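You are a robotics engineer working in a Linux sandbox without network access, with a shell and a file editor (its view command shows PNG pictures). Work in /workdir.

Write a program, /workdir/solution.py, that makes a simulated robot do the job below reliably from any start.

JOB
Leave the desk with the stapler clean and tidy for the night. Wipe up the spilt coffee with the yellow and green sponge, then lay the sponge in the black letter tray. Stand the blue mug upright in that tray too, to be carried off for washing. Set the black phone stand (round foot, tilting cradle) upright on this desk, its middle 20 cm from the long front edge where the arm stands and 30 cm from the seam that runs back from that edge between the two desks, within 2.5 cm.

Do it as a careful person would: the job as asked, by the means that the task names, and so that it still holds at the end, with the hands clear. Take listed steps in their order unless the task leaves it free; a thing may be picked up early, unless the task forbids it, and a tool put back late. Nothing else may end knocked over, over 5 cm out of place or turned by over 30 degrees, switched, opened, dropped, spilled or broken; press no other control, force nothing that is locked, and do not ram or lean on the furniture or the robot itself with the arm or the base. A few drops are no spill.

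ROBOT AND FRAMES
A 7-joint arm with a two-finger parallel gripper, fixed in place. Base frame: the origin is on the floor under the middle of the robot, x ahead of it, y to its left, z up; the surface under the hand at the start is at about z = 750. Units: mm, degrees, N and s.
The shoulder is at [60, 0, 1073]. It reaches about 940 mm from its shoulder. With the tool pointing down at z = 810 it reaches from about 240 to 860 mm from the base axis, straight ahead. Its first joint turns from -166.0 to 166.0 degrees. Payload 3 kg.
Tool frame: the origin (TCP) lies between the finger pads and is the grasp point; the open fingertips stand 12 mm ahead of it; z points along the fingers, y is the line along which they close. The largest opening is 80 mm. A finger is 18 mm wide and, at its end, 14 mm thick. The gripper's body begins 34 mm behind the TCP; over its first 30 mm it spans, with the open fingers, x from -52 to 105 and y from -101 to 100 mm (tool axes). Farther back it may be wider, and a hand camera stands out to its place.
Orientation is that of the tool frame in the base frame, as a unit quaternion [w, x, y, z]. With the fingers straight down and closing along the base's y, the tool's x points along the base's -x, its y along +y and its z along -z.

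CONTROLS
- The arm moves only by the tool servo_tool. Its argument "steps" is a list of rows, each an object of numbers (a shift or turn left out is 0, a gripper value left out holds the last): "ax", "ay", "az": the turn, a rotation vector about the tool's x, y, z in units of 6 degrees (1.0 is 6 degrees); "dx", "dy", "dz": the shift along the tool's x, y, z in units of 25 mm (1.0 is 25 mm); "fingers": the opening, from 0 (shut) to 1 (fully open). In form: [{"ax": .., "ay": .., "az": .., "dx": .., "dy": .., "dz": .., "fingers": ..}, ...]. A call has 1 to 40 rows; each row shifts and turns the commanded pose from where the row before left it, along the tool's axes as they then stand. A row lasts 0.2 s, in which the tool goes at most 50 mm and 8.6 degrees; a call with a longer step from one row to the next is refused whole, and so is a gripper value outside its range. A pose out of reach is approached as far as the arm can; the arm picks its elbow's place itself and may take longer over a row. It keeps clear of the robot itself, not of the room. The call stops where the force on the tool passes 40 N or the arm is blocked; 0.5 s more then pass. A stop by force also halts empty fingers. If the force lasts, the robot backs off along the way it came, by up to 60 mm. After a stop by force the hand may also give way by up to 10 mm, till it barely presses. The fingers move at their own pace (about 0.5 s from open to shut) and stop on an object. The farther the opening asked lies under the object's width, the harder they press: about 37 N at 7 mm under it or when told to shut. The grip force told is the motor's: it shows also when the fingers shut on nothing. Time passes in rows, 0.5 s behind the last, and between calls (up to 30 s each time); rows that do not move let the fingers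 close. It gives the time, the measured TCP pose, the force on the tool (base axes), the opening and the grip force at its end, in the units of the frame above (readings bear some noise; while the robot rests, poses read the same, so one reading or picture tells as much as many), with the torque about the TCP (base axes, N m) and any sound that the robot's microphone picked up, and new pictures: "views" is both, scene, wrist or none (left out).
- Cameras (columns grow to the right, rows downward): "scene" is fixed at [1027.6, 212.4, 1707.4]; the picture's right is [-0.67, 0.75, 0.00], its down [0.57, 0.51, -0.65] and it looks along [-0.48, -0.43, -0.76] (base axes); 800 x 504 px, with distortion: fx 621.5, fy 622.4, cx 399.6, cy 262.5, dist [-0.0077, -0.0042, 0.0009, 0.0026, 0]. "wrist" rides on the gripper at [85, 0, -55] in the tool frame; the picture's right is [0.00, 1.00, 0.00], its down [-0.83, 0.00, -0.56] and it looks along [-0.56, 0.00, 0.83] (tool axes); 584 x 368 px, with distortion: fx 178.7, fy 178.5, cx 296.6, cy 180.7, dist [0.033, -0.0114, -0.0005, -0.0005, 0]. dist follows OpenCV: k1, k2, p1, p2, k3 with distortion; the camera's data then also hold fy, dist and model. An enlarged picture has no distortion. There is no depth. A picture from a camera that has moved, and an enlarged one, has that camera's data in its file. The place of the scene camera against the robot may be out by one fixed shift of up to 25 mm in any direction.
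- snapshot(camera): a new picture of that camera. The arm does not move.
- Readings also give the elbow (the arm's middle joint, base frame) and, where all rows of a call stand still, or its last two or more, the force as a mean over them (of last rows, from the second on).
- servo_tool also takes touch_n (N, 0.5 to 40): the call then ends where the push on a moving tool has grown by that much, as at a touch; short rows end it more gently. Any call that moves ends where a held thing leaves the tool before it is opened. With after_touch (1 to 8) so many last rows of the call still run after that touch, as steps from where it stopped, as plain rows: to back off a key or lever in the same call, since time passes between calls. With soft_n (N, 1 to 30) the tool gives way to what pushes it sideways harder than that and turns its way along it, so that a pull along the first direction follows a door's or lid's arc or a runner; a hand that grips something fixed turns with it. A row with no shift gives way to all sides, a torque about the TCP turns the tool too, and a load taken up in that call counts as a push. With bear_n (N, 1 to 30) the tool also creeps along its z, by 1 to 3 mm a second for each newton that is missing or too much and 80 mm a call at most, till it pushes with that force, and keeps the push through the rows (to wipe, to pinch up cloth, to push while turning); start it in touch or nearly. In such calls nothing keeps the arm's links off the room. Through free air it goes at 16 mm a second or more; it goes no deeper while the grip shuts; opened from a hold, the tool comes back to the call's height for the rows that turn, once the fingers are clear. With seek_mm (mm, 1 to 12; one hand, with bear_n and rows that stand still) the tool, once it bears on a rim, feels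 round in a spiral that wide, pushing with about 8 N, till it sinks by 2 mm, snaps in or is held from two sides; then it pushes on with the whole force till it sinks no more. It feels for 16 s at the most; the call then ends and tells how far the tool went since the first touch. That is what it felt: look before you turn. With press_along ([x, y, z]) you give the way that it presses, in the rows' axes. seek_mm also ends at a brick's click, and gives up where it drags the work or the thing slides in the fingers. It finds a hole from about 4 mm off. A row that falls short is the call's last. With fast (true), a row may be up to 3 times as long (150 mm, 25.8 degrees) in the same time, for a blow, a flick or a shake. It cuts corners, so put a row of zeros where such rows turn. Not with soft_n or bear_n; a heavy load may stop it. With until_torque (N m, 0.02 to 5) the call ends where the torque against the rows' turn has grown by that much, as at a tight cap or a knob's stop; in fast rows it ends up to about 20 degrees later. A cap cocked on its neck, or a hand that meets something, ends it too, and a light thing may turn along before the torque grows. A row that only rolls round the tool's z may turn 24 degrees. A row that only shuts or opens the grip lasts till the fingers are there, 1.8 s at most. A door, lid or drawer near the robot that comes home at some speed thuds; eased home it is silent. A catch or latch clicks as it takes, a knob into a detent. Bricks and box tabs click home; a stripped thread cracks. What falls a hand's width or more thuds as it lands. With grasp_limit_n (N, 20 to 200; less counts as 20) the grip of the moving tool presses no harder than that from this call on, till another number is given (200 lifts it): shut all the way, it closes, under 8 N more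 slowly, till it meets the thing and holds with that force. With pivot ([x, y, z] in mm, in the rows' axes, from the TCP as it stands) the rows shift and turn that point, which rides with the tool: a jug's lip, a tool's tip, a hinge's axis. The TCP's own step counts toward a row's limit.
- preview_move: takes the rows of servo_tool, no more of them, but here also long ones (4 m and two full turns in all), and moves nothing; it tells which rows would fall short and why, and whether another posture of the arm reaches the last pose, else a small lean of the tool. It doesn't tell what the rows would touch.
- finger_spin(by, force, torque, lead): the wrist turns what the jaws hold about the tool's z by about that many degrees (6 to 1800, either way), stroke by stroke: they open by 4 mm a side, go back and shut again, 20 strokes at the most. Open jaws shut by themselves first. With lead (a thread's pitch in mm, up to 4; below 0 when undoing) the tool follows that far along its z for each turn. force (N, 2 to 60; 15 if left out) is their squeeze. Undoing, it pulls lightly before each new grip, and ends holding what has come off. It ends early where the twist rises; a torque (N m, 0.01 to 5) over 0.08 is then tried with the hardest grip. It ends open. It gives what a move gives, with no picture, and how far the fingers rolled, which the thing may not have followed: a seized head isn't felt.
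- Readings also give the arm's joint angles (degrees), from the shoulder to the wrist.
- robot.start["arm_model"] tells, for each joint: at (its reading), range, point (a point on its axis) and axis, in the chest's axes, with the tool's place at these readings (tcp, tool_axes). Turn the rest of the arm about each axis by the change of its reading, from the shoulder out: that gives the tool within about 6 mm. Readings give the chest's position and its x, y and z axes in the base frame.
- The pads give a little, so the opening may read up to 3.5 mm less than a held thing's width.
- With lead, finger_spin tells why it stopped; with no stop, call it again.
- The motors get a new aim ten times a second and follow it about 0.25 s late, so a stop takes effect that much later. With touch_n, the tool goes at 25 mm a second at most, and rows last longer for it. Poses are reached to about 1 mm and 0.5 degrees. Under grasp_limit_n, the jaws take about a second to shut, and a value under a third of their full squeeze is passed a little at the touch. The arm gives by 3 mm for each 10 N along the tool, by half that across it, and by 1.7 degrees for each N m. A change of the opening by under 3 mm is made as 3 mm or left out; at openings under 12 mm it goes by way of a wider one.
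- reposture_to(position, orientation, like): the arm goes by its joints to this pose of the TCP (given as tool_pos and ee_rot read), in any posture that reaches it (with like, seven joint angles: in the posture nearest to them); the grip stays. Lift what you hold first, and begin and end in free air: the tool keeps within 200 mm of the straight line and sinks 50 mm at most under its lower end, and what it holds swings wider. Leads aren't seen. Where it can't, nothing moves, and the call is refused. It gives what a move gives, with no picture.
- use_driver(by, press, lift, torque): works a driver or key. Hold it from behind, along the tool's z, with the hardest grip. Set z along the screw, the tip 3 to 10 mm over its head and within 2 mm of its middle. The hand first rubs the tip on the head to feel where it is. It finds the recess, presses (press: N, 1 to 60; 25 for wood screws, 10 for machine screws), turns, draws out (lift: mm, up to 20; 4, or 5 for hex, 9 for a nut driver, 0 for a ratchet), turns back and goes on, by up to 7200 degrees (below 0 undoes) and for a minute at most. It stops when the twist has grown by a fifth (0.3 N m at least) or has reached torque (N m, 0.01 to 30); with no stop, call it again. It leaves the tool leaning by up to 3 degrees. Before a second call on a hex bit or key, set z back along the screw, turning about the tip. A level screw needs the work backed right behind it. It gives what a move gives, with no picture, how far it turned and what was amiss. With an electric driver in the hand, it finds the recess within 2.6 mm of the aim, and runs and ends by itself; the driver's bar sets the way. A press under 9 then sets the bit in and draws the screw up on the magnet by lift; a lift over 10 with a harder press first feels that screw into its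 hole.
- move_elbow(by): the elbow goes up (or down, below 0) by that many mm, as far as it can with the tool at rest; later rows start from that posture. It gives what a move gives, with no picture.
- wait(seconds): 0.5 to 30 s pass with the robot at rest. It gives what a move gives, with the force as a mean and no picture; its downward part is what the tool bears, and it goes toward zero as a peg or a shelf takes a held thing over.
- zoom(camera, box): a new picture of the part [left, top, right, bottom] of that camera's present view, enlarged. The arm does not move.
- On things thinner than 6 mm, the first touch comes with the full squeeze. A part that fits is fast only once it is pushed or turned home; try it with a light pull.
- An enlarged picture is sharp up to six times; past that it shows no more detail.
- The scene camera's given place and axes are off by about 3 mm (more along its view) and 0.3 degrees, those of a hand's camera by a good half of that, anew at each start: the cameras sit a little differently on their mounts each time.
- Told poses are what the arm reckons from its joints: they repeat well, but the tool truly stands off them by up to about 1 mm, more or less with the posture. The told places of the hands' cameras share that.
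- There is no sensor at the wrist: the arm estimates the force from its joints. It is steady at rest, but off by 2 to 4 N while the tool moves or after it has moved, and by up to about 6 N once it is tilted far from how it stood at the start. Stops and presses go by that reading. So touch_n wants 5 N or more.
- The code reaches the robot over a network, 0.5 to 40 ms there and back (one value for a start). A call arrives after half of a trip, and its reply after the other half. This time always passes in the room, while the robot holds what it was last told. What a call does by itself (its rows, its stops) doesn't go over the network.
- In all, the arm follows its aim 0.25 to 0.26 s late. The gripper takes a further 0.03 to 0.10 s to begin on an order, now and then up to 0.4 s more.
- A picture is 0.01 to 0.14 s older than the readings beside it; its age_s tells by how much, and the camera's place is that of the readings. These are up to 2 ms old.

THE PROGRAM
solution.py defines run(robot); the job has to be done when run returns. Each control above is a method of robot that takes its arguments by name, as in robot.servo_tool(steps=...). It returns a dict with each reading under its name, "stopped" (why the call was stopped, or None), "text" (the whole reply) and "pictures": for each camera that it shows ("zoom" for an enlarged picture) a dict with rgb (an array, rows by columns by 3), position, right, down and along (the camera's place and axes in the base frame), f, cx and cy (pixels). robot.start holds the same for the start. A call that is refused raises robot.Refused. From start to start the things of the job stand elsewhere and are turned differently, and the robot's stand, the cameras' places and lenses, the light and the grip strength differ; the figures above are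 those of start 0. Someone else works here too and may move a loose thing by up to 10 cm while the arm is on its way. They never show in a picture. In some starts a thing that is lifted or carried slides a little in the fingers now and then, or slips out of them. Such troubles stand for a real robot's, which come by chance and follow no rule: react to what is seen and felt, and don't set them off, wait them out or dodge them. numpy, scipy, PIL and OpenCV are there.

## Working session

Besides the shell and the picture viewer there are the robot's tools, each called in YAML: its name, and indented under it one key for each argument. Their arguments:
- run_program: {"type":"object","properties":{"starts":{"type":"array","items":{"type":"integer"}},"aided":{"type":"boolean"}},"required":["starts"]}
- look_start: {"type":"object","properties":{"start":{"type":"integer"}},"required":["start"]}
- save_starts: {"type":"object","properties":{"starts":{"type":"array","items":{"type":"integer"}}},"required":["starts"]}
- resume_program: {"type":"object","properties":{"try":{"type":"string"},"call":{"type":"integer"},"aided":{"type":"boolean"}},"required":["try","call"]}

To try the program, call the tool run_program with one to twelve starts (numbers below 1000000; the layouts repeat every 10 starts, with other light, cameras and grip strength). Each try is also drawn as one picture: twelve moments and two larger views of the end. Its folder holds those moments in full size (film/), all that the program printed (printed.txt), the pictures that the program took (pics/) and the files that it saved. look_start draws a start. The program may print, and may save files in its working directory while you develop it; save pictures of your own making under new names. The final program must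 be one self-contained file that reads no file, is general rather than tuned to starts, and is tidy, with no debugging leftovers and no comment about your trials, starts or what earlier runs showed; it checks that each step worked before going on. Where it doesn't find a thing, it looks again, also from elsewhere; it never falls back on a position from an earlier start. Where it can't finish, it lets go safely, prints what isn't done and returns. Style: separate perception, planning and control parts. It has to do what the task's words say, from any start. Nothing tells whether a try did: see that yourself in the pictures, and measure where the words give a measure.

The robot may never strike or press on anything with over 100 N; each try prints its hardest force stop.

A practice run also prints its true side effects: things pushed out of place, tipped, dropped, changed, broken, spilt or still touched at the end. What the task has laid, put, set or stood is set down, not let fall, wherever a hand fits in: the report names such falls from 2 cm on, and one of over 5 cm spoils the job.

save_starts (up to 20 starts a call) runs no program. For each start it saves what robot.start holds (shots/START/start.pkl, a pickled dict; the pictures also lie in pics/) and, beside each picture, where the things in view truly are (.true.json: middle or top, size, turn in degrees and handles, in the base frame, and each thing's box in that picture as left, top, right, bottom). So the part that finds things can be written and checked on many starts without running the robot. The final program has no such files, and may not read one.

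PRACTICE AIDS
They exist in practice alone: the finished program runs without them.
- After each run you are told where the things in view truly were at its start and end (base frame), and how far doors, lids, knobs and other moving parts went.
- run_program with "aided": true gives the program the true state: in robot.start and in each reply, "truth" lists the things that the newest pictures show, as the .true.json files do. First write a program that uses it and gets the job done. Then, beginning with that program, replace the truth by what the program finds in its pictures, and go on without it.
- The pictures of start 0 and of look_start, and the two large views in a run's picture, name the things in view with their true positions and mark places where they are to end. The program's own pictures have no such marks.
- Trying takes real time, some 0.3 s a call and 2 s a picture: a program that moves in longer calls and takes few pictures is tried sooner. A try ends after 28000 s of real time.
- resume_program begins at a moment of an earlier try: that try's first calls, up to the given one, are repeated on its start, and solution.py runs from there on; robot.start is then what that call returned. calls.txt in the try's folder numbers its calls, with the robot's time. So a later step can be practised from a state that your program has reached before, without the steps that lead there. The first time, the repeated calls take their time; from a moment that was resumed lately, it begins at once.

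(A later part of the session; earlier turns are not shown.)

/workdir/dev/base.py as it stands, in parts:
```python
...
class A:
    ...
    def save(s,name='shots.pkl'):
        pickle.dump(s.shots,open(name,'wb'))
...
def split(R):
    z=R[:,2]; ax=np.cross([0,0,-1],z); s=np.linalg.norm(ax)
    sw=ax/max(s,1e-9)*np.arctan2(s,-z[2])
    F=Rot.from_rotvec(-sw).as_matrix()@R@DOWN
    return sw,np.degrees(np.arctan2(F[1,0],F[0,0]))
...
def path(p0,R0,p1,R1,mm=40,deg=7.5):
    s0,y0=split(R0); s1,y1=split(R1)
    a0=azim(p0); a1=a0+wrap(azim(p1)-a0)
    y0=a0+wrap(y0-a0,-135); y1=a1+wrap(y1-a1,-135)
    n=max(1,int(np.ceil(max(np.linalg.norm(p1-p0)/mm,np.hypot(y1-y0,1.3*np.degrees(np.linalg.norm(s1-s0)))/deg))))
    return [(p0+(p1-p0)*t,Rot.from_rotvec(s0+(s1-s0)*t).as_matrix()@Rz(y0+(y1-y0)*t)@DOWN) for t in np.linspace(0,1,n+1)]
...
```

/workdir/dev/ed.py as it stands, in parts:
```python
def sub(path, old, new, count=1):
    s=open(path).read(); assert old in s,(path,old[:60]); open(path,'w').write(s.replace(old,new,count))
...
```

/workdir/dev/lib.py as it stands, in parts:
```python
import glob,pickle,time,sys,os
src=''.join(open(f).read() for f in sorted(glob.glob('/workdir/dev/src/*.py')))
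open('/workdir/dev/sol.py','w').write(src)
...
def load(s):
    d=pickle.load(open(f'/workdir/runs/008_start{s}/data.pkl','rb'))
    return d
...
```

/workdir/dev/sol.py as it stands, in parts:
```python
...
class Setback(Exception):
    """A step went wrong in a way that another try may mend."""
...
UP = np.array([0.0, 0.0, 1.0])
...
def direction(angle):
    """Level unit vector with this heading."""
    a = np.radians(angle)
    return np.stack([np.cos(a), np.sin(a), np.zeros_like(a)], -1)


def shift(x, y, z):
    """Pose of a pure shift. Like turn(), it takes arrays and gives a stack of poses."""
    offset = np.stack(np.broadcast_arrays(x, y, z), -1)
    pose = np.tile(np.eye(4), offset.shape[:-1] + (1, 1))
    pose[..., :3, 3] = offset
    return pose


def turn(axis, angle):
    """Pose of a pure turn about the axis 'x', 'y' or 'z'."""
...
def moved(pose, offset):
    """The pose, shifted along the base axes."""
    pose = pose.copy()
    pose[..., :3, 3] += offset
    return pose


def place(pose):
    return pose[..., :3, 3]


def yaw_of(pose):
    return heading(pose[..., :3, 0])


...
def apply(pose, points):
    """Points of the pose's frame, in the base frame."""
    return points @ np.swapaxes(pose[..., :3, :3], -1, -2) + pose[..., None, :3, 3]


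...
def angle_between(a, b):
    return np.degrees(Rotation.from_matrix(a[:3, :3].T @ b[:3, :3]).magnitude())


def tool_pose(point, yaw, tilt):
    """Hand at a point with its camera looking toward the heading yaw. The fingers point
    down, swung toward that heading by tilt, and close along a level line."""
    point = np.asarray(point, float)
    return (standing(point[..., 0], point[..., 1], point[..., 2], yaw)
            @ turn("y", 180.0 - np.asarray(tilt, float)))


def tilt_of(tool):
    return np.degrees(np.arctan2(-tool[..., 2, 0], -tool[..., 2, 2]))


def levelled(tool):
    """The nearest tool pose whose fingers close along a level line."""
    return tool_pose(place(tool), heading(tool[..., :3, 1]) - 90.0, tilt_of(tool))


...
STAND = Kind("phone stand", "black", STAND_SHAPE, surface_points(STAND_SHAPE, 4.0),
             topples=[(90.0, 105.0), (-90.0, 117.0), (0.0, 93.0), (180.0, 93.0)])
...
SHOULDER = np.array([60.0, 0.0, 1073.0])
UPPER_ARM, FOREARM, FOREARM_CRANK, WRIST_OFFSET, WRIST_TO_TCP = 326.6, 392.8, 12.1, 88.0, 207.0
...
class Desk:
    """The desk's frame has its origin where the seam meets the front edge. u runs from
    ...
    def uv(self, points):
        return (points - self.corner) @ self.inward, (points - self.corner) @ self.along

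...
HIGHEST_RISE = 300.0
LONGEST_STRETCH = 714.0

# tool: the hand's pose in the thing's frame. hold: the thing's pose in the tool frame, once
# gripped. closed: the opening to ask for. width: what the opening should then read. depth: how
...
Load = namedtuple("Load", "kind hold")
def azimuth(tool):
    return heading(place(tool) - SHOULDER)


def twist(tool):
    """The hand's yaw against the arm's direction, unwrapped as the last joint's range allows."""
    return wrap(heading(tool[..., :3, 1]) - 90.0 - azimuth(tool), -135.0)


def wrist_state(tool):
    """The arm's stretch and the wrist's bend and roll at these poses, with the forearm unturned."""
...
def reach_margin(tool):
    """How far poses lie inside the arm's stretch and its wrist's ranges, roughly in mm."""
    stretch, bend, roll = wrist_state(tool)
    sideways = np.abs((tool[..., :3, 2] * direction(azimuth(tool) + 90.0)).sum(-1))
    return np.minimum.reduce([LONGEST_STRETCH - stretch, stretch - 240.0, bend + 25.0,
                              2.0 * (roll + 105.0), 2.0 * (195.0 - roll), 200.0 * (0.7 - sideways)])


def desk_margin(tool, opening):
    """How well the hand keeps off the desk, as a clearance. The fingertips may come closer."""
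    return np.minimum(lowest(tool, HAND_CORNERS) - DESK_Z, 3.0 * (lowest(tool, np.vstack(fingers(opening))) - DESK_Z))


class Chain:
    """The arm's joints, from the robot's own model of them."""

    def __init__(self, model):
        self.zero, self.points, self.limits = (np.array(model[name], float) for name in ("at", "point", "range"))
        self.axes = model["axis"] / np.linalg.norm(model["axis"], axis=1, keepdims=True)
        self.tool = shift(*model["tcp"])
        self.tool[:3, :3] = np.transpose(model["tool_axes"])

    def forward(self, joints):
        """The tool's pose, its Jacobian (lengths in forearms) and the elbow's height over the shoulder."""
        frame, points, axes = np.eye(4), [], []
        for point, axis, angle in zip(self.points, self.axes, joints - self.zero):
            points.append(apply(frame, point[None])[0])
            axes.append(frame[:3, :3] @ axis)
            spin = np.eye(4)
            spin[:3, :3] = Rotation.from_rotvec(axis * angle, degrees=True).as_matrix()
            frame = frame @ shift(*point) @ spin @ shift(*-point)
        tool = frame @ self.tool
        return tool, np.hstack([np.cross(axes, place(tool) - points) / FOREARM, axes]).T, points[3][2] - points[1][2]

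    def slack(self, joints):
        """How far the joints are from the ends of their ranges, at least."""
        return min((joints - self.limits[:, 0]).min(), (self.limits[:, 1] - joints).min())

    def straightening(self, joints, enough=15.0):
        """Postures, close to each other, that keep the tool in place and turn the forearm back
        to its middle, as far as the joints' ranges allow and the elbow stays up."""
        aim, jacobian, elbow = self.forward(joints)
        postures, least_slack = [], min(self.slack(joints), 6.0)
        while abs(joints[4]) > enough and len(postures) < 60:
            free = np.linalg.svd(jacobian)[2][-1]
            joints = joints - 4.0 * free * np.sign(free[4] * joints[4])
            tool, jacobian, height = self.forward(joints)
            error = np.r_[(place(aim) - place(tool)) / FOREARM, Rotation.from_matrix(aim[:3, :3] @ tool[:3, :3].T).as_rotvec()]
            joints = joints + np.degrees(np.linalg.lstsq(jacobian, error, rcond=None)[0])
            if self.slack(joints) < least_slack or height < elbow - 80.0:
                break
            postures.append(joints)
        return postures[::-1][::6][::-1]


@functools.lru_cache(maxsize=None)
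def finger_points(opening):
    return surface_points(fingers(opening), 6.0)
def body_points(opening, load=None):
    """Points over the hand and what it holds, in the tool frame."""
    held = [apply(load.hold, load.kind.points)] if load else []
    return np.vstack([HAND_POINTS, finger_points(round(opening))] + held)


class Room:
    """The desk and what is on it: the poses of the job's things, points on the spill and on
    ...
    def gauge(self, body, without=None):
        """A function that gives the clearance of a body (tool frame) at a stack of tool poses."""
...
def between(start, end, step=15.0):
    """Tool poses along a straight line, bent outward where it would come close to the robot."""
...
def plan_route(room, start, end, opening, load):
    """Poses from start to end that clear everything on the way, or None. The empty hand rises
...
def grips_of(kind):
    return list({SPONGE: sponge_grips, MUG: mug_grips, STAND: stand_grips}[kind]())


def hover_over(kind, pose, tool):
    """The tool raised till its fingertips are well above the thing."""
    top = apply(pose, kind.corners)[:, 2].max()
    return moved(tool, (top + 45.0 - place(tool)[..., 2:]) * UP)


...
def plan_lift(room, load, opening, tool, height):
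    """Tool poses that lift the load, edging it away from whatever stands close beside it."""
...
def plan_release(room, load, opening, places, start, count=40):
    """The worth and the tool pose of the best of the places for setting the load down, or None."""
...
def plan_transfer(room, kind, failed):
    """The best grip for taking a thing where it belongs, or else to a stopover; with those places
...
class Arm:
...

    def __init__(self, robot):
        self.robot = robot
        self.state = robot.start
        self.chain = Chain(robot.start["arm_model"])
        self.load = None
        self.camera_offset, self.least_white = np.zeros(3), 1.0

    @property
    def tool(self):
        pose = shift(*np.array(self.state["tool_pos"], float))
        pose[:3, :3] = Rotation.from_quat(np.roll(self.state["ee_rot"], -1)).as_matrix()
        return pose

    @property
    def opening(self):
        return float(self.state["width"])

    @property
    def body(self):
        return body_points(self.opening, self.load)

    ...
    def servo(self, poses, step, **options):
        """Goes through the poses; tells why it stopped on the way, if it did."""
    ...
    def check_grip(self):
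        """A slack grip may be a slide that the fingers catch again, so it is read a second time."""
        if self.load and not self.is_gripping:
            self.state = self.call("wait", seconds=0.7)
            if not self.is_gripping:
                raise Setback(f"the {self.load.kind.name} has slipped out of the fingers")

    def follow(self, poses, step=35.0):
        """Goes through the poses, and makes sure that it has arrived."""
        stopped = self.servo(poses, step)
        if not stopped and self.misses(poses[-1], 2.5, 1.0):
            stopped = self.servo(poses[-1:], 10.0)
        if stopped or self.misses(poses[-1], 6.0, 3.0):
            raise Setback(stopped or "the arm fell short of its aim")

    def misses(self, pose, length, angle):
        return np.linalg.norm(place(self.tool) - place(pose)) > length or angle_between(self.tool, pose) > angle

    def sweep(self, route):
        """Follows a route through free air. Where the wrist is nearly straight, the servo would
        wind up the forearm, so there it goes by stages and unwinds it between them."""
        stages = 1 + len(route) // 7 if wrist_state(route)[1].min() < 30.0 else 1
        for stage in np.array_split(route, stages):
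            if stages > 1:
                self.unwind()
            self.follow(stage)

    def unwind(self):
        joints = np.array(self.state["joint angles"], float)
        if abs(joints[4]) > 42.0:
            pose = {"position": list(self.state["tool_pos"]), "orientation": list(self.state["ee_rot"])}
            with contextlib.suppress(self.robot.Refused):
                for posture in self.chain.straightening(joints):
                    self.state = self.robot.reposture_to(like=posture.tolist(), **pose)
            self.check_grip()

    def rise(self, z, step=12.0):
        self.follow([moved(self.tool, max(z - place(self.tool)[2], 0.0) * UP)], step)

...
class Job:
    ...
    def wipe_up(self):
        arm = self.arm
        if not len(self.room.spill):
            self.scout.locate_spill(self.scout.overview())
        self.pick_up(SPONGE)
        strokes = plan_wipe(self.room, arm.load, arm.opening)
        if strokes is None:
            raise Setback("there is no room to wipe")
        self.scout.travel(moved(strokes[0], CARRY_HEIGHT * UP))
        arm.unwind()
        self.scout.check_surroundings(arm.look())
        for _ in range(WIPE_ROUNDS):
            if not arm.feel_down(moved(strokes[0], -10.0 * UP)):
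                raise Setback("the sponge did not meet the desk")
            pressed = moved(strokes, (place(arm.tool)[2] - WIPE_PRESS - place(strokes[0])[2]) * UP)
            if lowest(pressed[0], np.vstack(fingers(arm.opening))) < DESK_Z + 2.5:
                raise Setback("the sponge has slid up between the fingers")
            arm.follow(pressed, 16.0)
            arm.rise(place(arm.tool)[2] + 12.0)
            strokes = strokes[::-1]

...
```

```bash
cd /workdir/dev && cp -r src src_v4 && cat ed.py && cat > /tmp/e1.py <<'E'
import sys; sys.path.insert(0,'/workdir/dev')
from ed import *
s=open(l).read()
a=s.index('class Chain:'); b=s.index('@functools.lru_cache(maxsize=None)\ndef finger_points')
new='''class Chain:
    """The arm's joints, from the robot's own model of them. The servo moves them as little as it
    can, so over many moves it winds up the upper arm and the forearm unless they are eased."""

    def __init__(self, model):
        self.zero, self.points, self.limits = (np.array(model[name], float) for name in ("at", "point", "range"))
        self.axes = model["axis"] / np.linalg.norm(model["axis"], axis=1, keepdims=True)
        self.tool = shift(*(SHOULDER[2] * UP + model["tcp"]))
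        self.tool[:3, :3] = np.transpose(model["tool_axes"])
        self.points += SHOULDER[2] * UP

    def forward(self, joints):
        """The tool's pose and its Jacobian, with lengths in forearms."""
        spins = shift(*self.points.T)
        spins[:, :3, :3] = Rotation.from_rotvec(self.axes * (joints - self.zero)[:, None], degrees=True).as_matrix()
        frames = np.array(list(itertools.accumulate(spins @ shift(*-self.points.T), np.matmul)))
        tool, points = frames[-1] @ self.tool, apply(frames, self.points[:, None])[:, 0]
        axes = np.einsum("nij,nj->ni", frames[:, :3, :3], self.axes)
        return tool, np.hstack([np.cross(axes, place(tool) - points) / FOREARM, axes]).T

    def reaching(self, joints, aim):
        """The joints as the servo leaves them at a nearby pose."""
        for _ in range(3):
            tool, jacobian = self.forward(joints)
            spin = Rotation.from_matrix(aim[:3, :3] @ tool[:3, :3].T).as_rotvec()
            error = np.r_[(place(aim) - place(tool)) / FOREARM, spin]
            joints = joints + np.degrees(jacobian.T @ np.linalg.solve(jacobian @ jacobian.T + 4e-4 * np.eye(6), error))
        return joints

    def strain(self, joints):
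        """Grows as the upper arm and the forearm turn, and as any joint nears the end of its range."""
        slack = np.minimum(joints - self.limits[:, 0], self.limits[:, 1] - joints)
        return ((joints[[2, 4]] / 45.0) ** 2).sum() + (np.maximum(2.5 - slack / 10.0, 0.0) ** 2).sum()

    def easing(self, joints, least_gain):
        """Postures, close to each other, that keep the tool in place and lead to the least strain.
        There are none if too little is to be gained."""
        aim, postures = self.forward(joints)[0], [joints]
        while self.strain(joints) > least_gain and len(postures) < 60:
            free = 4.0 * np.linalg.svd(self.forward(postures[-1])[1])[2][-1]
            posture = self.reaching(min(postures[-1] + free, postures[-1] - free, key=self.strain), aim)
            if self.strain(posture) > self.strain(postures[-1]) - 0.02:
                break
            postures.append(posture)
        return postures[:0:-5][::-1] if self.strain(joints) - self.strain(postures[-1]) > least_gain else []

    def easy_length(self, joints, route):
        """How many poses of a route the servo can go through before the arm should be eased."""
        for count, pose in enumerate(route, 1):
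            joints = self.reaching(joints, pose)
            if self.easing(joints, WORTH_A_STOP):
                return count
        return len(route)


'''
s=s[:a]+new+s[b:]
s=s.replace("LONGEST_STRETCH = 714.0\n","LONGEST_STRETCH = 714.0\nWORTH_EASING, WORTH_A_STOP = 0.7, 1.3\n")
open(l,'w').write(s)
s=open(c).read()
a=s.index('    def follow(self'); b=s.index('    def rise(self')
new='''    def follow(self, poses, step=35.0):
        """Goes through the poses, and makes sure that it has arrived."""
        stopped = self.servo(poses, step)
        if not stopped and self.misses(poses[-1], 2.5, 1.0):
            self.ease(WORTH_EASING / 4)
            stopped = self.servo(poses[-1:], 10.0)
        if stopped or self.misses(poses[-1], 6.0, 3.0):
            raise Setback(stopped or "the arm fell short of its aim")

    def misses(self, pose, length, angle):
        return np.linalg.norm(place(self.tool) - place(pose)) > length or angle_between(self.tool, pose) > angle

    def sweep(self, route):
        """Follows a route through free air, by stages if the arm has to be eased on the way."""
        self.ease()
        while len(route):
            stage, route = np.split(route, [self.chain.easy_length(self.joints, route)])
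            self.follow(stage)
            self.ease()

    def ease(self, least_gain=WORTH_EASING):
        """Brings the arm into an easier posture, while the tool stays in place."""
        pose = {"position": list(self.state["tool_pos"]), "orientation": list(self.state["ee_rot"])}
        with contextlib.suppress(self.robot.Refused):
            for posture in self.chain.easing(self.joints, least_gain):
                self.state = self.robot.reposture_to(like=posture.tolist(), **pose)
        self.check_grip()

'''
s=s[:a]+new+s[b:]
s=s.replace('''    @property
    def opening(self):''','''    @property
    def joints(self):
        return np.array(self.state["joint angles"], float)

    @property
    def opening(self):''')
open(c,'w').write(s)
s=open(j).read()
s=s.replace("        arm.unwind()\n","")
open(j,'w').write(s)
E
python3 /tmp/e1.py; cat > q4.py <<'E'
from lib import *
d=pickle.load(open('/workdir/shots/0/start.pkl','rb'))
ch=Chain(d['arm_model'])
print(ch.forward(np.array(d['joint angles']))[0],d['tool_pos'])
for q in ([29,-7,-77,156,-7,20,-26],[130,33,-48,133,-46,9,108],[133,28,-49,138,-51,16,119],[-66,-46,45,161,44,53,-42],[-164,-80,89,90,80,93,-36],[131,-34,-163,110,124,-33,-75],[-83,28,60,140,10,8,-60],[-35,46,-49,52,33,89,-12]):
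    q=np.array(q,float); t=time.time(); P=ch.easing(q,0.17); T=ch.forward(q)[0]
    dev=[np.linalg.norm(place(ch.forward((a+b)/2)[0])-place(T)) for a,b in zip([q]+P,P)]
    print(q.astype(int),'%.1f'%ch.strain(q),'tw%.0f t%.0f'%(twist(T),tilt_of(T)),len(P),P and P[-1].astype(int).tolist(),P and '%.1f'%ch.strain(P[-1]),np.round(dev,1),'%.3fs'%(time.time()-t))
E
python3 q4.py
```

```text
def sub(path, old, new, count=1):
    s=open(path).read(); assert old in s,(path,old[:60]); open(path,'w').write(s.replace(old,new,count))
def cut(path, start, end, new):
    s=open(path).read(); i=s.index(start); j=s.index(end,i) if end else len(s); open(path,'w').write(s[:i]+new+s[j:])
g='/workdir/dev/src/10_geometry.py'; p='/workdir/dev/src/20_perception.py'; l='/workdir/dev/src/30_planning.py'; c='/workdir/dev/src/40_control.py'; j='/workdir/dev/src/50_job.py'
[[  -1.     -0.      0.    371.99]
 [  -0.      1.     -0.    -57.37]
 [  -0.     -0.     -1.   1080.14]
 [   0.      0.      0.      1.  ]] [372.3, -57.6, 1080.2]
[ 29  -7 -77 156  -7  20 -26] 3.4 tw29 t7 5 [-36, -1, -7, 155, 11, 20, -38] 0.6 [1.2 0.6 0.3 0.2 0.1] 0.017s
[130  33 -48 133 -46   9 108] 4.1 tw-53 t35 3 [140, 39, -54, 136, -13, 4, 83] 1.6 [0.1 1.2 0.7] 0.009s
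[133  28 -49 138 -51  16 119] 8.7 tw-61 t35 3 [146, 37, -59, 141, -20, 9, 96] 2.6 [0.1 1.9 1.1] 0.008s
[-66 -46  45 161  44  53 -42] 3.4 tw9 t10 4 [-30, -34, 8, 163, 10, 41, -17] 2.3 [0.3 1.4 1.2 1. ] 0.012s
[-164  -80   89   90   80   93  -36] 13.7 tw0 t-2 1 [-164, -75, 92, 90, 75, 89, -35] 13.4 [0.4] 0.003s
[ 131  -34 -163  110  124  -33  -75] 32.7 tw-46 t24 2 [115, -38, -144, 112, 108, -40, -64] 27.0 [0.7 2.3] 0.006s
[-83  28  60 140  10   8 -60] 1.8 tw40 t30 0 [] [] [] 0.001s
[-35  46 -49  52  33  89 -12] 1.7 tw0 t4 3 [-56, 38, -4, 53, 2, 84, -1] 0.0 [2.7 2.5 2.3] 0.011s
```

```bash
cd /workdir/dev && cat > q5.py <<'E'
from lib import *
d=pickle.load(open('/workdir/shots/0/start.pkl','rb'))
ch=Chain(d['arm_model']); rng=np.random.default_rng(1)
def slack(q): return np.minimum(q-ch.limits[:,0],ch.limits[:,1]-q)
def sweep(q,route):
    n=0; worst=np.full(7,99.)
    P=ch.easing(q,WORTH_EASING); q=P[-1] if P else q; n+=len(P)
    while len(route):
        stage,route=np.split(route,[ch.easy_length(q,route)])
        for p in stage: q=ch.reaching(q,p); worst=np.minimum(worst,slack(q))
        P=ch.easing(q,WORTH_EASING); q=P[-1] if P else q; n+=len(P)
    return q,n,worst
N=0;bad=0;reps=[]
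while N<250:
    az=rng.uniform(-75,100); r=rng.uniform(280,850); tw=rng.uniform(-135,225); t=rng.choice([-24,-10,0,12,18,26,35,45])
    T=tool_pose(np.r_[SHOULDER[:2],805]+r*direction(az),az+tw,t); H=moved(T,70*UP)
    if min(reach_margin(T),reach_margin(H))<0: continue
    N+=1
    S=tool_pose(SHOULDER+400*direction(az)+110*UP,az,-13); q=ch.reaching(np.array([az,-20,0,121,0,92,0.]),S)
    q,n,w=sweep(q,between(S,H,30)[1:]); reps.append(n)
    for p in between(H,T)[1:]: q=ch.reaching(q,p); w=np.minimum(w,slack(q))
    if w.min()<6 or np.abs(q[[2,4]]).max()>80 or np.linalg.norm(place(ch.forward(q)[0])-place(T))>2:
        bad+=1; print('az%.0f r%.0f tw%.0f t%.0f'%(az,r,tw,t),'rm %.0f'%reach_margin(T),np.round(wrist_state(T)),q.astype(int),w.astype(int),n)
print(bad,N,np.bincount(reps))
E
python3 q5.py
```

```text
az34 r423 tw9 t18 rm 11 [292. -14.  12.] [  38   18    6  142  110   -3 -109] [99 75 99 12 53 29 99] 0
az-60 r458 tw-43 t26 rm 17 [329.  -8. -60.] [-45  18 -17 142 -89  11 129] [ 77  76  99  18  74  44 -10] 3
az-51 r522 tw58 t35 rm 28 [398.   3.  80.] [ -37   24  -16  131   85   36 -136] [99 74 99 26 78 57 72] 0
az-37 r622 tw56 t45 rm 23 [487.   8.  84.] [ -37   35   -4  114   86   40 -134] [99 63 99 33 77 58 74] 0
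az100 r551 tw-28 t35 rm 7 [396. -18. -47.] [  95   27    1  126 -112   15  133] [ 64  71  99  27  51  44 -14] 0
az65 r509 tw27 t26 rm 13 [366. -12.  39.] [  68   23    2  133   98    8 -118] [88 75 99 24 65 41 90] 0
az66 r544 tw-40 t35 rm 15 [398. -10. -62.] [121  42 -47 140   2 -10  59] [33 56 99 27 77 22  0] 10
az-37 r468 tw-90 t18 rm 10 [ 390.   21. -100.] [ 20  29 -47 141  10  21  92] [99 69 99 26 99 54 -3] 7
az100 r451 tw34 t26 rm 10 [315. -15.  49.] [ 128   19  -23  143  104   19 -127] [33 75 99 16 59 44 81] 0
az92 r391 tw-21 t18 rm 10 [266. -15. -28.] [  43   17   36  151 -104   12  109] [71 73 99  7 59 35  9] 0
az-17 r544 tw38 t45 rm 7 [390. -18.  71.] [   2   27  -22  131  115   38 -143] [99 71 99 24 48 47 65] 0
az70 r445 tw-49 t18 rm 25 [331.   0. -60.] [ 54  16  10 145 -73  16 114] [94 76 99 19 90 49  4] 0
az-34 r510 tw-36 t45 rm 1 [357. -24. -71.] [-112   79   72  144 -141   85  111] [ 48  19  82  19  22  43 -17] 6
az-20 r398 tw41 t35 rm 3 [264. -22.  70.] [  -3   12  -17  152  115   28 -151] [99 70 97  6 48 31 57] 6
az68 r439 tw-52 t18 rm 26 [327.   1. -64.] [ 50  16  13 146 -72  17 117] [96 76 99 18 91 50  1] 0
az-22 r431 tw-14 t18 rm 13 [301. -12. -18.] [ -27   18   -6  143 -100    0  103] [99 76 99 13 63 32 15] 0
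az90 r415 tw39 t26 rm 10 [285. -15.  56.] [ 102   14   -8  148  105   16 -136] [18 73 99 11 58 42 72] 3
az3 r523 tw-80 t45 rm 1 [ 446.   27. -104.] [ 75  53 -57 130  -1  26 104] [77 45 90 26 99 59 -2] 10
az-38 r445 tw64 t35 rm 29 [336.   4.  89.] [ -41   16   -1  143   82   33 -145] [99 73 99 17 81 56 63] 3
az40 r576 tw-76 t35 rm 21 [482.  25. -94.] [ 92  43 -45 122 -13  25 104] [66 55 99 33 99 58  1] 6
az-34 r501 tw-46 t45 rm 12 [359. -13. -81.] [ -67   27   39  138 -111   49  145] [ 88  71  99  19  52  47 -26] 0
21 250 [212   0   6  18   4   2   3   1   1   0   3]
```

```bash
cd /workdir/dev && cat > q6.py <<'E'
exec(open('q5.py').read().split('N=0;')[0])
import matplotlib; matplotlib.use('Agg')
E
python3 -c "import matplotlib" ; cat > q6.py <<'E'
exec(open('q5.py').read().split('N=0;')[0])
R=[]
while len(R)<900:
    az=rng.uniform(-60,90); r=rng.uniform(330,870); tw=rng.uniform(-135,225); t=rng.choice([-24,-16,-10,0,12,18,22,26,30,35,40,45,50])
    T=tool_pose(np.r_[SHOULDER[:2],805]+r*direction(az),az+tw,t); H=moved(T,70*UP)
    if min(reach_margin(T),reach_margin(H))<0: continue
    st,bend,roll=wrist_state(T)
    if bend>45 and -80<roll<170: continue
    S=tool_pose(SHOULDER+400*direction(az)+110*UP,az,-13); q=ch.reaching(np.array([az,-20,0,121,0,92,0.]),S)
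    q,n,w=sweep(q,between(S,H,30)[1:])
    for p in between(H,T)[1:]: q=ch.reaching(q,p); w=np.minimum(w,slack(q))
    R.append((bend,roll,np.delete(w,3).min(),np.abs(q[[2,4]]).max(),n))
R=np.array(R); np.save('q6.npy',R)
print('roll  ',*['%6d'%x for x in range(-105,196,20)])
for b in range(-25,65,10):
    row=[]
    for x in range(-105,196,20):
        m=(R[:,0]>=b)&(R[:,0]<b+10+100*(b==55))&(R[:,1]>=x)&(R[:,1]<x+20)
        row.append('%3d/%-2d'%(R[m,2].min(),R[m,3].max()/10) if m.any() else '      ')
    print('b %4d'%b,*row)
E
python3 q6.py
```

```text
roll     -105    -85    -65    -45    -25     -5     15     35     55     75     95    115    135    155    175    195
b  -25        -31/14 -18/11 -15/12  -7/12   9/13  10/11   8/11   5/11   6/10                       14/11   9/2        
b  -15 -30/9  -20/14 -11/10   9/8   19/2   17/1   19/9   19/10  26/10  32/10         42/8   24/7   23/2   11/0        
b   -5  -8/11 -12/11  10/7   20/7   28/4   28/2   27/3   38/7   30/8   33/9   44/9   39/7   34/4   18/2   28/0        
b    5 -20/11   0/6   23/4   39/3   40/1   34/0   40/1   27/3   27/6   36/8   41/7   44/4   41/4   18/2   38/1        
b   15 -15/11  11/4   35/4   49/1   29/0   43/0   43/0   39/2   38/5   52/7   42/6   50/5   41/3   29/2   14/2        
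b   25  -1/5   11/3   39/2   43/3   39/0   26/0   37/1   50/3   33/3   50/5   54/6   41/4   30/3   29/2   19/2        
b   35   7/4   18/4   38/1   35/2   55/0   52/0   34/1   27/2   34/3   43/5   39/6   35/5   32/3   24/3   12/3        
b   45   6/4   22/3                                                                                21/3   15/2        
b   55  28/3                                                                                       23/2   13/2        Traceback (most recent call last):
  File "<string>", line 1, in <module>
    import matplotlib
ModuleNotFoundError: No module named 'matplotlib'
```

```bash
cd /workdir/dev && grep -n "WORTH_\|def easing\|def ease\|unwind" src/*.py && cat w8.py | head -40
```

```text
src/30_planning.py:12:WORTH_EASING, WORTH_A_STOP = 0.7, 1.3
src/30_planning.py:87:    def easing(self, joints, least_gain):
src/30_planning.py:103:            if self.easing(joints, WORTH_A_STOP):
src/40_control.py:87:            self.ease(WORTH_EASING / 4)
src/40_control.py:103:    def ease(self, least_gain=WORTH_EASING):
from w1 import *
import sol
# routes of the stand out of its corner
for run in sorted(glob.glob('/workdir/runs/021_start*')+glob.glob('/workdir/runs/022_start13[89]')):
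    d=devload(run); room=mkroom(d); room.clutter=np.empty((0,3)); room.things.pop(STAND)
    log=[l for l in open(run+'/log.txt') if 'fit_resting phone' in l and float(l.split(' m0')[1][:3])>0.8]
    first=int(log[0][1:4]); views=[devview(d['by'][c]) for c in range(first-8,first+1) if c in d['by'] and d['by'][c]['cam']=='zoom'][-4:]
    w=log[0].split('(')[1].split(); pose=standing(float(w[0]),float(w[1]),750.,float(w[3][1:]))
    sc=Scout(None); sc.room=room; room.things[STAND]=pose; sc.map_round_stand(views,True)
    grip,places,final=plan_transfer(room,STAND,[])
    pickle.dump((vars(room.desk),{k.name:v for k,v in room.things.items()},room.clutter,tuple(grip)),open('corner%s.pkl'%run[-1],'wb')); print(run,place(pose),grip[2:])
```

```bash
cd /workdir/dev && python3 - <<'E'
from ed import *
sub(l,'''    return np.minimum.reduce([LONGEST_STRETCH - stretch, stretch - 240.0, bend + 25.0,
                              2.0 * (roll + 105.0), 2.0 * (195.0 - roll), 200.0 * (0.7 - sideways)])''','''    least_roll = -100.0 + 1.5 * np.maximum(35.0 - bend, 0.0)
    return np.minimum.reduce([LONGEST_STRETCH - stretch, stretch - 240.0, bend + 25.0,
                              2.0 * (roll - least_roll), 2.0 * (195.0 - roll), 200.0 * (0.7 - sideways)])''')
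E
cat w9.py | head -30; cat > q7.py <<'E'
exec(open('q5.py').read().split('N=0;')[0])
import sol
def room_of(i):
    dv,things,clutter,_=pickle.load(open('corner%d.pkl'%i,'rb'))
    desk=Desk.__new__(Desk); desk.__dict__.update(dv); room=Room(desk); room.things={K[k]:v for k,v in things.items()}; room.clutter=clutter
    return room
def go(q,poses,w):
    for p in poses: q=ch.reaching(q,p); w=np.minimum(w,slack(q))
    return q,w
for i in map(int,sys.argv[1].split(',')):
  for dy in map(float,sys.argv[2].split(',')):
    room=room_of(i); pose=room.things[STAND]=room.things[STAND]@turn('z',dy); t0=time.time()
    plan=plan_transfer(room,STAND,[])
    if not plan: print(i,dy,'NONE'); continue
    grip,places,final=plan; G=levelled(pose@grip.tool); H=hover_over(STAND,pose,G); az=azimuth(G)
    cl=room.gauge(body_points(grip.opening),STAND)(G)
    S=tool_pose(SHOULDER+400*direction(az)+110*UP,az,-13); q=ch.reaching(np.array([az,-20,0,121,0,92,0.]),S)
    q,n,w=sweep(q,plan_route(room,S,H,grip.opening,None)[1:]); q,w=go(q,between(H,G)[1:],w)
    load=Load(STAND,grip.hold); del room.things[STAND]; L=plan_lift(room,load,9.,G,25.); q,w=go(q,L,w)
    rel=plan_release(room,load,39.,places,L[-1])[1]; route=plan_route(room,L[-1],moved(rel,25*UP),9.,load)
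    q,n2,w2=sweep(q,route[1:]); q,w2=go(q,[rel],w2)
    print(i,dy,'final',final,'op%.0f tw%.0f t%.0f r%.0f cl%.0f rm%.0f'%(grip.opening,twist(G),tilt_of(G),np.linalg.norm((place(G)-SHOULDER)[:2]),cl,reach_margin(G)),'rel tw%.0f'%twist(rel),'slack',np.delete(w,3).min().round(),np.delete(w2,3).min().round(),'rep',n,n2,q.astype(int),'%.0fs'%(time.time()-t0),flush=True)
E
(timeout 560 python3 q7.py 0,1,2,3,4 0,45,90,135,200,290 > o1.txt &  timeout 560 python3 q7.py 5,6,7,8,9 0,45,90,135,200,290 > o2.txt; wait); cat o1.txt o2.txt
```

```text
from w1 import *
import sol
ims=[]
for n in range(10):
    D,things,clutter,grip=pickle.load(open('corner%d.pkl'%n,'rb')); grip=Grip(*grip)
    room=mkroom(dict(desk=D,things=things,spill=np.empty((0,3)),clutter=clutter))
    room.things.pop(MUG); room.things.pop(SPONGE); pose=room.things.pop(STAND); T=levelled(pose@grip.tool); ld=Load(STAND,grip.hold)
    S=plan_lift(room,ld,grip.width,T,25.)[-1]
    E=moved(plan_release(room,ld,grip.width+30,final_places(room,STAND),S)[1],25*UP)
    t=time.time(); r=plan_route(room,S,E,grip.width,ld); t=time.time()-t
    body=body_points(grip.width,ld); low=lowest(r,body)-750; g=room.gauge(body)(r); gl=room.gauge(apply(ld.hold,STAND.points))(r)
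    st=standing(*room.desk.point(486,324),room.desk.yaw-90+10); tr=cKDTree(apply(st,surface_points([block((-58.5,58.5),(-16,16),(0,56))],2.))); print('   true',[int(tr.query(apply(x,apply(ld.hold,STAND.points)))[0].min()) for x in r[:9]],[int(tr.query(apply(x,body_points(grip.width)))[0].min()) for x in r[:9]])
    print(n,'%.1fs'%t,len(r),'low',low[:10].round().astype(int).tolist(),'gap',g[:10].round().astype(int).tolist(),'load',gl[:4].round().astype(int).tolist(),'reach %.0f'%reach_margin(r).min())
    im=np.full((330,380,3),255,np.uint8)
    px=lambda P:np.array([room.desk.uv(P)[1]-200,620-room.desk.uv(P)[0]]).T.astype(int)
    for P,q in zip(clutter,px(clutter)): cv2.circle(im,tuple(map(int,q)),1,(0,int(np.clip(255-(P[2]-750)*4,0,255)),0),-1) if P[2]>770 else None
    for q in px(apply(pose,STAND.points)): cv2.circle(im,tuple(map(int,q)),0,(90,90,90),-1)
    for q,z in zip(px(place(r@ld.hold)),low): cv2.circle(im,tuple(map(int,q)),3,(0,0,255) if z>36 else (255,0,0),-1)
    for q in px(tr.data[::5]): cv2.circle(im,tuple(map(int,q)),0,(255,0,255),-1)
    cv2.line(im,(0,14),(380,14),(0,0,0)); cv2.putText(im,str(n),(5,40),0,0.8,(0,0,0),2); ims.append(im)
viz.tile(ims,5,'t.png',W=380)
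0 0.0 final True op36 tw13 t26 r814 cl20 rm45 rel tw64 slack 39.0 38.0 rep 0 0 [-78  31  53 149   4   5 -84] 4s
0 45.0 final True op60 tw21 t35 r819 cl19 rm36 rel tw74 slack 38.0 39.0 rep 0 0 [ -86   39   58  146   10   13 -104] 4s
0 90.0 final True op74 tw10 t35 r823 cl18 rm33 rel tw70 slack 39.0 33.0 rep 0 0 [-92  43  60 149 -10  10 -85] 4s
0 135.0 final True op60 tw11 t30 r817 cl19 rm39 rel tw73 slack 40.0 38.0 rep 0 0 [-88  36  59 150  -5  11 -89] 5s
0 200.0 final True op36 tw28 t35 r814 cl20 rm39 rel tw73 slack 38.0 40.0 rep 0 0 [ -84   35   59  148   24   12 -114] 5s
0 290.0 final True op74 tw30 t30 r809 cl19 rm45 rel tw72 slack 39.0 41.0 rep 0 0 [ -77   29   54  147   29   12 -114] 4s
1 0.0 final True op60 tw10 t40 r879 cl20 rm16 rel tw60 slack 26.0 30.0 rep 0 0 [  3  50  58 143 -16   3 -73] 4s
1 45.0 final True op74 tw-1 t35 r874 cl20 rm16 rel tw63 slack 27.0 31.0 rep 0 0 [  4  49  56 141 -27   8 -65] 4s
1 90.0 final True op72 tw0 t35 r879 cl20 rm10 rel tw61 slack 24.0 32.0 rep 0 0 [  8  48  54 140 -23   6 -65] 4s
1 135.0 final True op36 tw2 t35 r878 cl20 rm11 rel tw61 slack 25.0 31.0 rep 0 0 [  7  47  55 140 -22   6 -66] 4s
1 200.0 final True op72 tw10 t40 r886 cl20 rm8 rel tw61 slack 22.0 31.0 rep 0 0 [  4  51  57 141 -14   5 -76] 4s
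1 290.0 final True op60 tw12 t40 r882 cl20 rm12 rel tw60 slack 24.0 29.0 rep 0 0 [  3  50  58 144 -13   4 -76] 4s
2 0.0 final True op36 tw12 t30 r775 cl21 rm33 rel tw74 slack 41.0 34.0 rep 0 0 [-96  35  61 157  -9   8 -89] 4s
2 45.0 final True op48 tw30 t26 r769 cl19 rm44 rel tw74 slack 46.0 45.0 rep 0 5 [ -33   12   16  151   66   24 -140] 4s
2 90.0 final True op74 tw7 t22 r764 cl20 rm43 rel tw72 slack 48.0 40.0 rep 0 0 [-88  25  59 158   0   7 -87] 4s
2 135.0 final True op60 tw0 t26 r770 cl22 rm37 rel tw75 slack 45.0 35.0 rep 0 0 [-93  35  58 154 -21  10 -77] 4s
2 200.0 final True op36 tw22 t30 r778 cl21 rm36 rel tw75 slack 45.0 40.0 rep 0 0 [ -90   32   61  154   11   10 -104] 4s
2 290.0 final True op74 tw19 t35 r785 cl16 rm30 rel tw71 slack 38.0 33.0 rep 0 0 [-97  39  63 156   1   8 -98] 4s
3 0.0 final True op60 tw15 t30 r841 cl14 rm37 rel tw72 slack 34.0 39.0 rep 0 0 [  8  37  55 146   0  11 -91] 4s
3 45.0 final True op74 tw11 t35 r846 cl12 rm38 rel tw71 slack 33.0 34.0 rep 0 0 [  1  45  58 146 -12  11 -84] 4s
3 90.0 final True op72 tw12 t35 r841 cl16 rm37 rel tw72 slack 34.0 34.0 rep 0 0 [  0  44  59 148 -13  11 -85] 4s
3 135.0 final True op36 tw13 t35 r835 cl20 rm36 rel tw72 slack 36.0 34.0 rep 0 0 [ -1  43  60 148 -11  11 -86] 4s
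3 200.0 final True op72 tw18 t30 r834 cl17 rm43 rel tw71 slack 35.0 39.0 rep 0 0 [  8  35  57 148   4   9 -94] 4s
3 290.0 final True op48 tw-4 t30 r832 cl17 rm41 rel tw72 slack 37.0 35.0 rep 0 0 [  1  43  58 145 -26  14 -72] 4s
4 0.0 final True op36 tw32 t35 r736 cl19 rm30 rel tw134 slack 41.0 43.0 rep 0 0 [ -68   22   35  140   10   49 -151] 4s
4 45.0 final True op72 tw33 t30 r738 cl11 rm36 rel tw124 slack 46.0 48.0 rep 0 0 [ -69   19   36  145   16   40 -147] 4s
4 90.0 final True op72 tw9 t30 r735 cl14 rm27 rel tw135 slack 34.0 34.0 rep 0 5 [ -50   15   18  144   18   45 -158] 5s
4 135.0 final True op48 tw18 t30 r730 cl19 rm28 rel tw135 slack 36.0 38.0 rep 0 4 [ -47   15   15  144   19   45 -158] 5s
4 200.0 final True op60 tw27 t30 r728 cl20 rm32 rel tw84 slack 42.0 43.0 rep 0 5 [ -41    9   11  155   63   31 -149] 5s
4 290.0 final True op48 tw2 t26 r726 cl20 rm31 rel tw75 slack 39.0 32.0 rep 0 0 [-108   33   60  160  -22    8  -78] 4s
5 0.0 final True op74 tw12 t30 r853 cl18 rm26 rel tw69 slack 31.0 38.0 rep 0 0 [  0  37  54 143   2  10 -90] 4s
5 45.0 final True op60 tw9 t35 r860 cl15 rm29 rel tw64 slack 31.0 34.0 rep 0 0 [ -6  43  57 143  -5   7 -82] 3s
5 90.0 final True op36 tw22 t35 r866 cl14 rm18 rel tw64 slack 28.0 34.0 rep 0 0 [ -2  39  57 143  16   8 -99] 3s
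5 135.0 final True op60 tw23 t35 r871 cl8 rm12 rel tw64 slack 25.0 32.0 rep 0 0 [   0   40   56  142   17    7 -100] 3s
5 200.0 NONE
5 290.0 final True op36 tw29 t35 r859 cl14 rm19 rel tw63 slack 28.0 34.0 rep 0 0 [   0   37   57  144   30    7 -110] 4s
6 0.0 final True op74 tw16 t35 r882 cl15 rm6 rel tw60 slack 23.0 32.0 rep 0 0 [ 14  40  56 142  13   5 -92] 4s
6 45.0 final True op48 tw4 t35 r875 cl19 rm15 rel tw60 slack 27.0 35.0 rep 0 0 [  8  43  56 144  -7   4 -77] 4s
6 90.0 final True op36 tw13 t40 r869 cl20 rm25 rel tw60 slack 29.0 36.0 rep 0 0 [  4  48  59 144   0   3 -87] 4s
6 135.0 final True op72 tw15 t40 r865 cl20 rm29 rel tw60 slack 29.0 25.0 rep 0 0 [  1  52  57 143 -23   4 -69] 4s
6 200.0 final True op60 tw-4 t35 r866 cl21 rm23 rel tw61 slack 30.0 35.0 rep 0 0 [  7  47  56 140 -19   7 -68] 4s
6 290.0 final True op60 tw6 t35 r878 cl18 rm12 rel tw61 slack 26.0 34.0 rep 0 0 [  9  43  56 141  -2   6 -81] 4s
7 0.0 final True op74 tw25 t35 r846 cl20 rm36 rel tw64 slack 33.0 35.0 rep 0 0 [   4   39   58  146   17    6 -100] 5s
7 45.0 final True op48 tw5 t26 r832 cl20 rm40 rel tw67 slack 36.0 37.0 rep 0 0 [  6  33  53 147  -4   8 -81] 5s
7 90.0 final True op48 tw6 t26 r832 cl20 rm40 rel tw67 slack 36.0 37.0 rep 0 0 [  8  33  53 147  -3   7 -80] 5s
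7 135.0 final True op74 tw-4 t18 r825 cl20 rm29 rel tw62 slack 35.0 38.0 rep 0 0 [ 20  25  44 147   0   8 -73] 5s
7 200.0 final True op72 tw9 t22 r830 cl19 rm34 rel tw58 slack 35.0 38.0 rep 0 0 [ 18  28  46 146   6   5 -75] 4s
7 290.0 final True op48 tw23 t30 r842 cl20 rm33 rel tw77 slack 33.0 36.0 rep 0 0 [  11   33   51  141   14   17 -106] 5s
8 0.0 final True op72 tw25 t30 r738 cl18 rm32 rel tw83 slack 42.0 40.0 rep 0 0 [-102   25   65  159   26   15 -123] 5s
8 45.0 final True op74 tw31 t30 r736 cl20 rm35 rel tw87 slack 44.0 46.0 rep 0 4 [ -43   10   12  153   59   32 -148] 5s
8 90.0 final True op48 tw4 t30 r738 cl20 rm26 rel tw75 slack 34.0 28.0 rep 0 0 [-113   39   60  159  -30    9  -75] 5s
8 135.0 final True op36 tw29 t35 r745 cl19 rm29 rel tw75 slack 39.0 39.0 rep 0 0 [-104   27   67  157   42   14 -131] 4s
8 200.0 final True op74 tw22 t35 r751 cl14 rm26 rel tw111 slack 34.0 36.0 rep 0 5 [ -49   15   16  146   37   44 -154] 5s
8 290.0 final True op48 tw19 t30 r740 cl17 rm30 rel tw84 slack 38.0 36.0 rep 0 0 [-109   30   65  160    6   14 -110] 5s
9 0.0 final True op74 tw27 t35 r743 cl20 rm28 rel tw70 slack 38.0 35.0 rep 0 0 [-106   33   69  159   32    7 -121] 4s
9 45.0 final True op60 tw19 t26 r735 cl19 rm35 rel tw83 slack 44.0 40.0 rep 0 0 [-101   25   64  159   12   12 -111] 4s
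9 90.0 final True op36 tw24 t22 r729 cl20 rm41 rel tw83 slack 50.0 45.0 rep 0 5 [ -36    9   12  155   58   23 -141] 5s
9 135.0 final True op72 tw26 t18 r725 cl19 rm47 rel tw83 slack 53.0 48.0 rep 0 4 [ -34    9   11  156   54   19 -135] 4s
9 200.0 final True op60 tw-0 t22 r728 cl20 rm37 rel tw74 slack 45.0 36.0 rep 0 0 [-100   28   59  159  -16    7  -78] 4s
9 290.0 final True op48 tw21 t30 r739 cl20 rm31 rel tw74 slack 40.0 36.0 rep 0 0 [-104   31   64  159   13    7 -106] 4s
```

```bash
cd /workdir/dev && cat > q8.py <<'E'
exec(open('q7.py').read().split('for i in map')[0])
i,dy=int(sys.argv[1]),float(sys.argv[2])
room=room_of(i); pose=room.things[STAND]=room.things[STAND]@turn('z',dy)
print(place(pose),room.desk.uv(place(pose)),yaw_of(pose),azimuth(pose),room.desk.depth,room.desk.yaw)
grips=grips_of(STAND); exact=pose@np.array([g.tool for g in grips]); tools=levelled(exact)
reach=np.minimum(reach_margin(tools),reach_margin(hover_over(STAND,pose,tools)))
out=[]
for k in np.flatnonzero((reach>-15)&(np.abs(tilt_of(tools))<60)):
    g=grips[k]; cl=room.gauge(body_points(g.opening),STAND)(tools[k]); dm=desk_margin(tools[k],g.opening)
    out.append((min(cl-4,dm-4,reach[k]),cl,dm,reach[k],twist(tools[k]),tilt_of(tools[k]),g.opening,place(g.tool)[2]))
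for o in sorted(out,reverse=True)[:12]: print(np.round(o,1))
E
python3 q8.py 5 200
```

```text
[323.7 828.3 750. ] (np.float64(579.8896589013442), np.float64(371.39860919364264)) 20.000000000000004 72.34045424529204 612.6099666153343 89.97915345410439
[-0.1  3.9 45.6 15.3 15.3 35.  74.  61. ]
[-0.1  3.9 41.6 14.5 15.3 35.  74.  57. ]
[-0.1  3.9 37.6 13.6 15.3 35.  74.  53. ]
[-0.1  3.9 45.6 13.6 19.4 35.  74.  61. ]
[-0.1  3.9 41.6 12.8 19.4 35.  74.  57. ]
[-0.3  3.7 37.6 12.  19.4 35.  74.  53. ]
[-1.3  2.7 36.5 21.2 15.3 40.  74.  61. ]
[-1.5  2.5 36.5 19.6 19.4 40.  74.  61. ]
[-1.6  2.4 45.6 11.5 23.4 35.  74.  61. ]
[-1.6  2.4 41.6 10.7 23.4 35.  74.  57. ]
[-1.6  2.4 37.6  9.9 23.4 35.  74.  53. ]
[-2.   2.  36.5 17.6 23.4 40.  74.  61. ]
```

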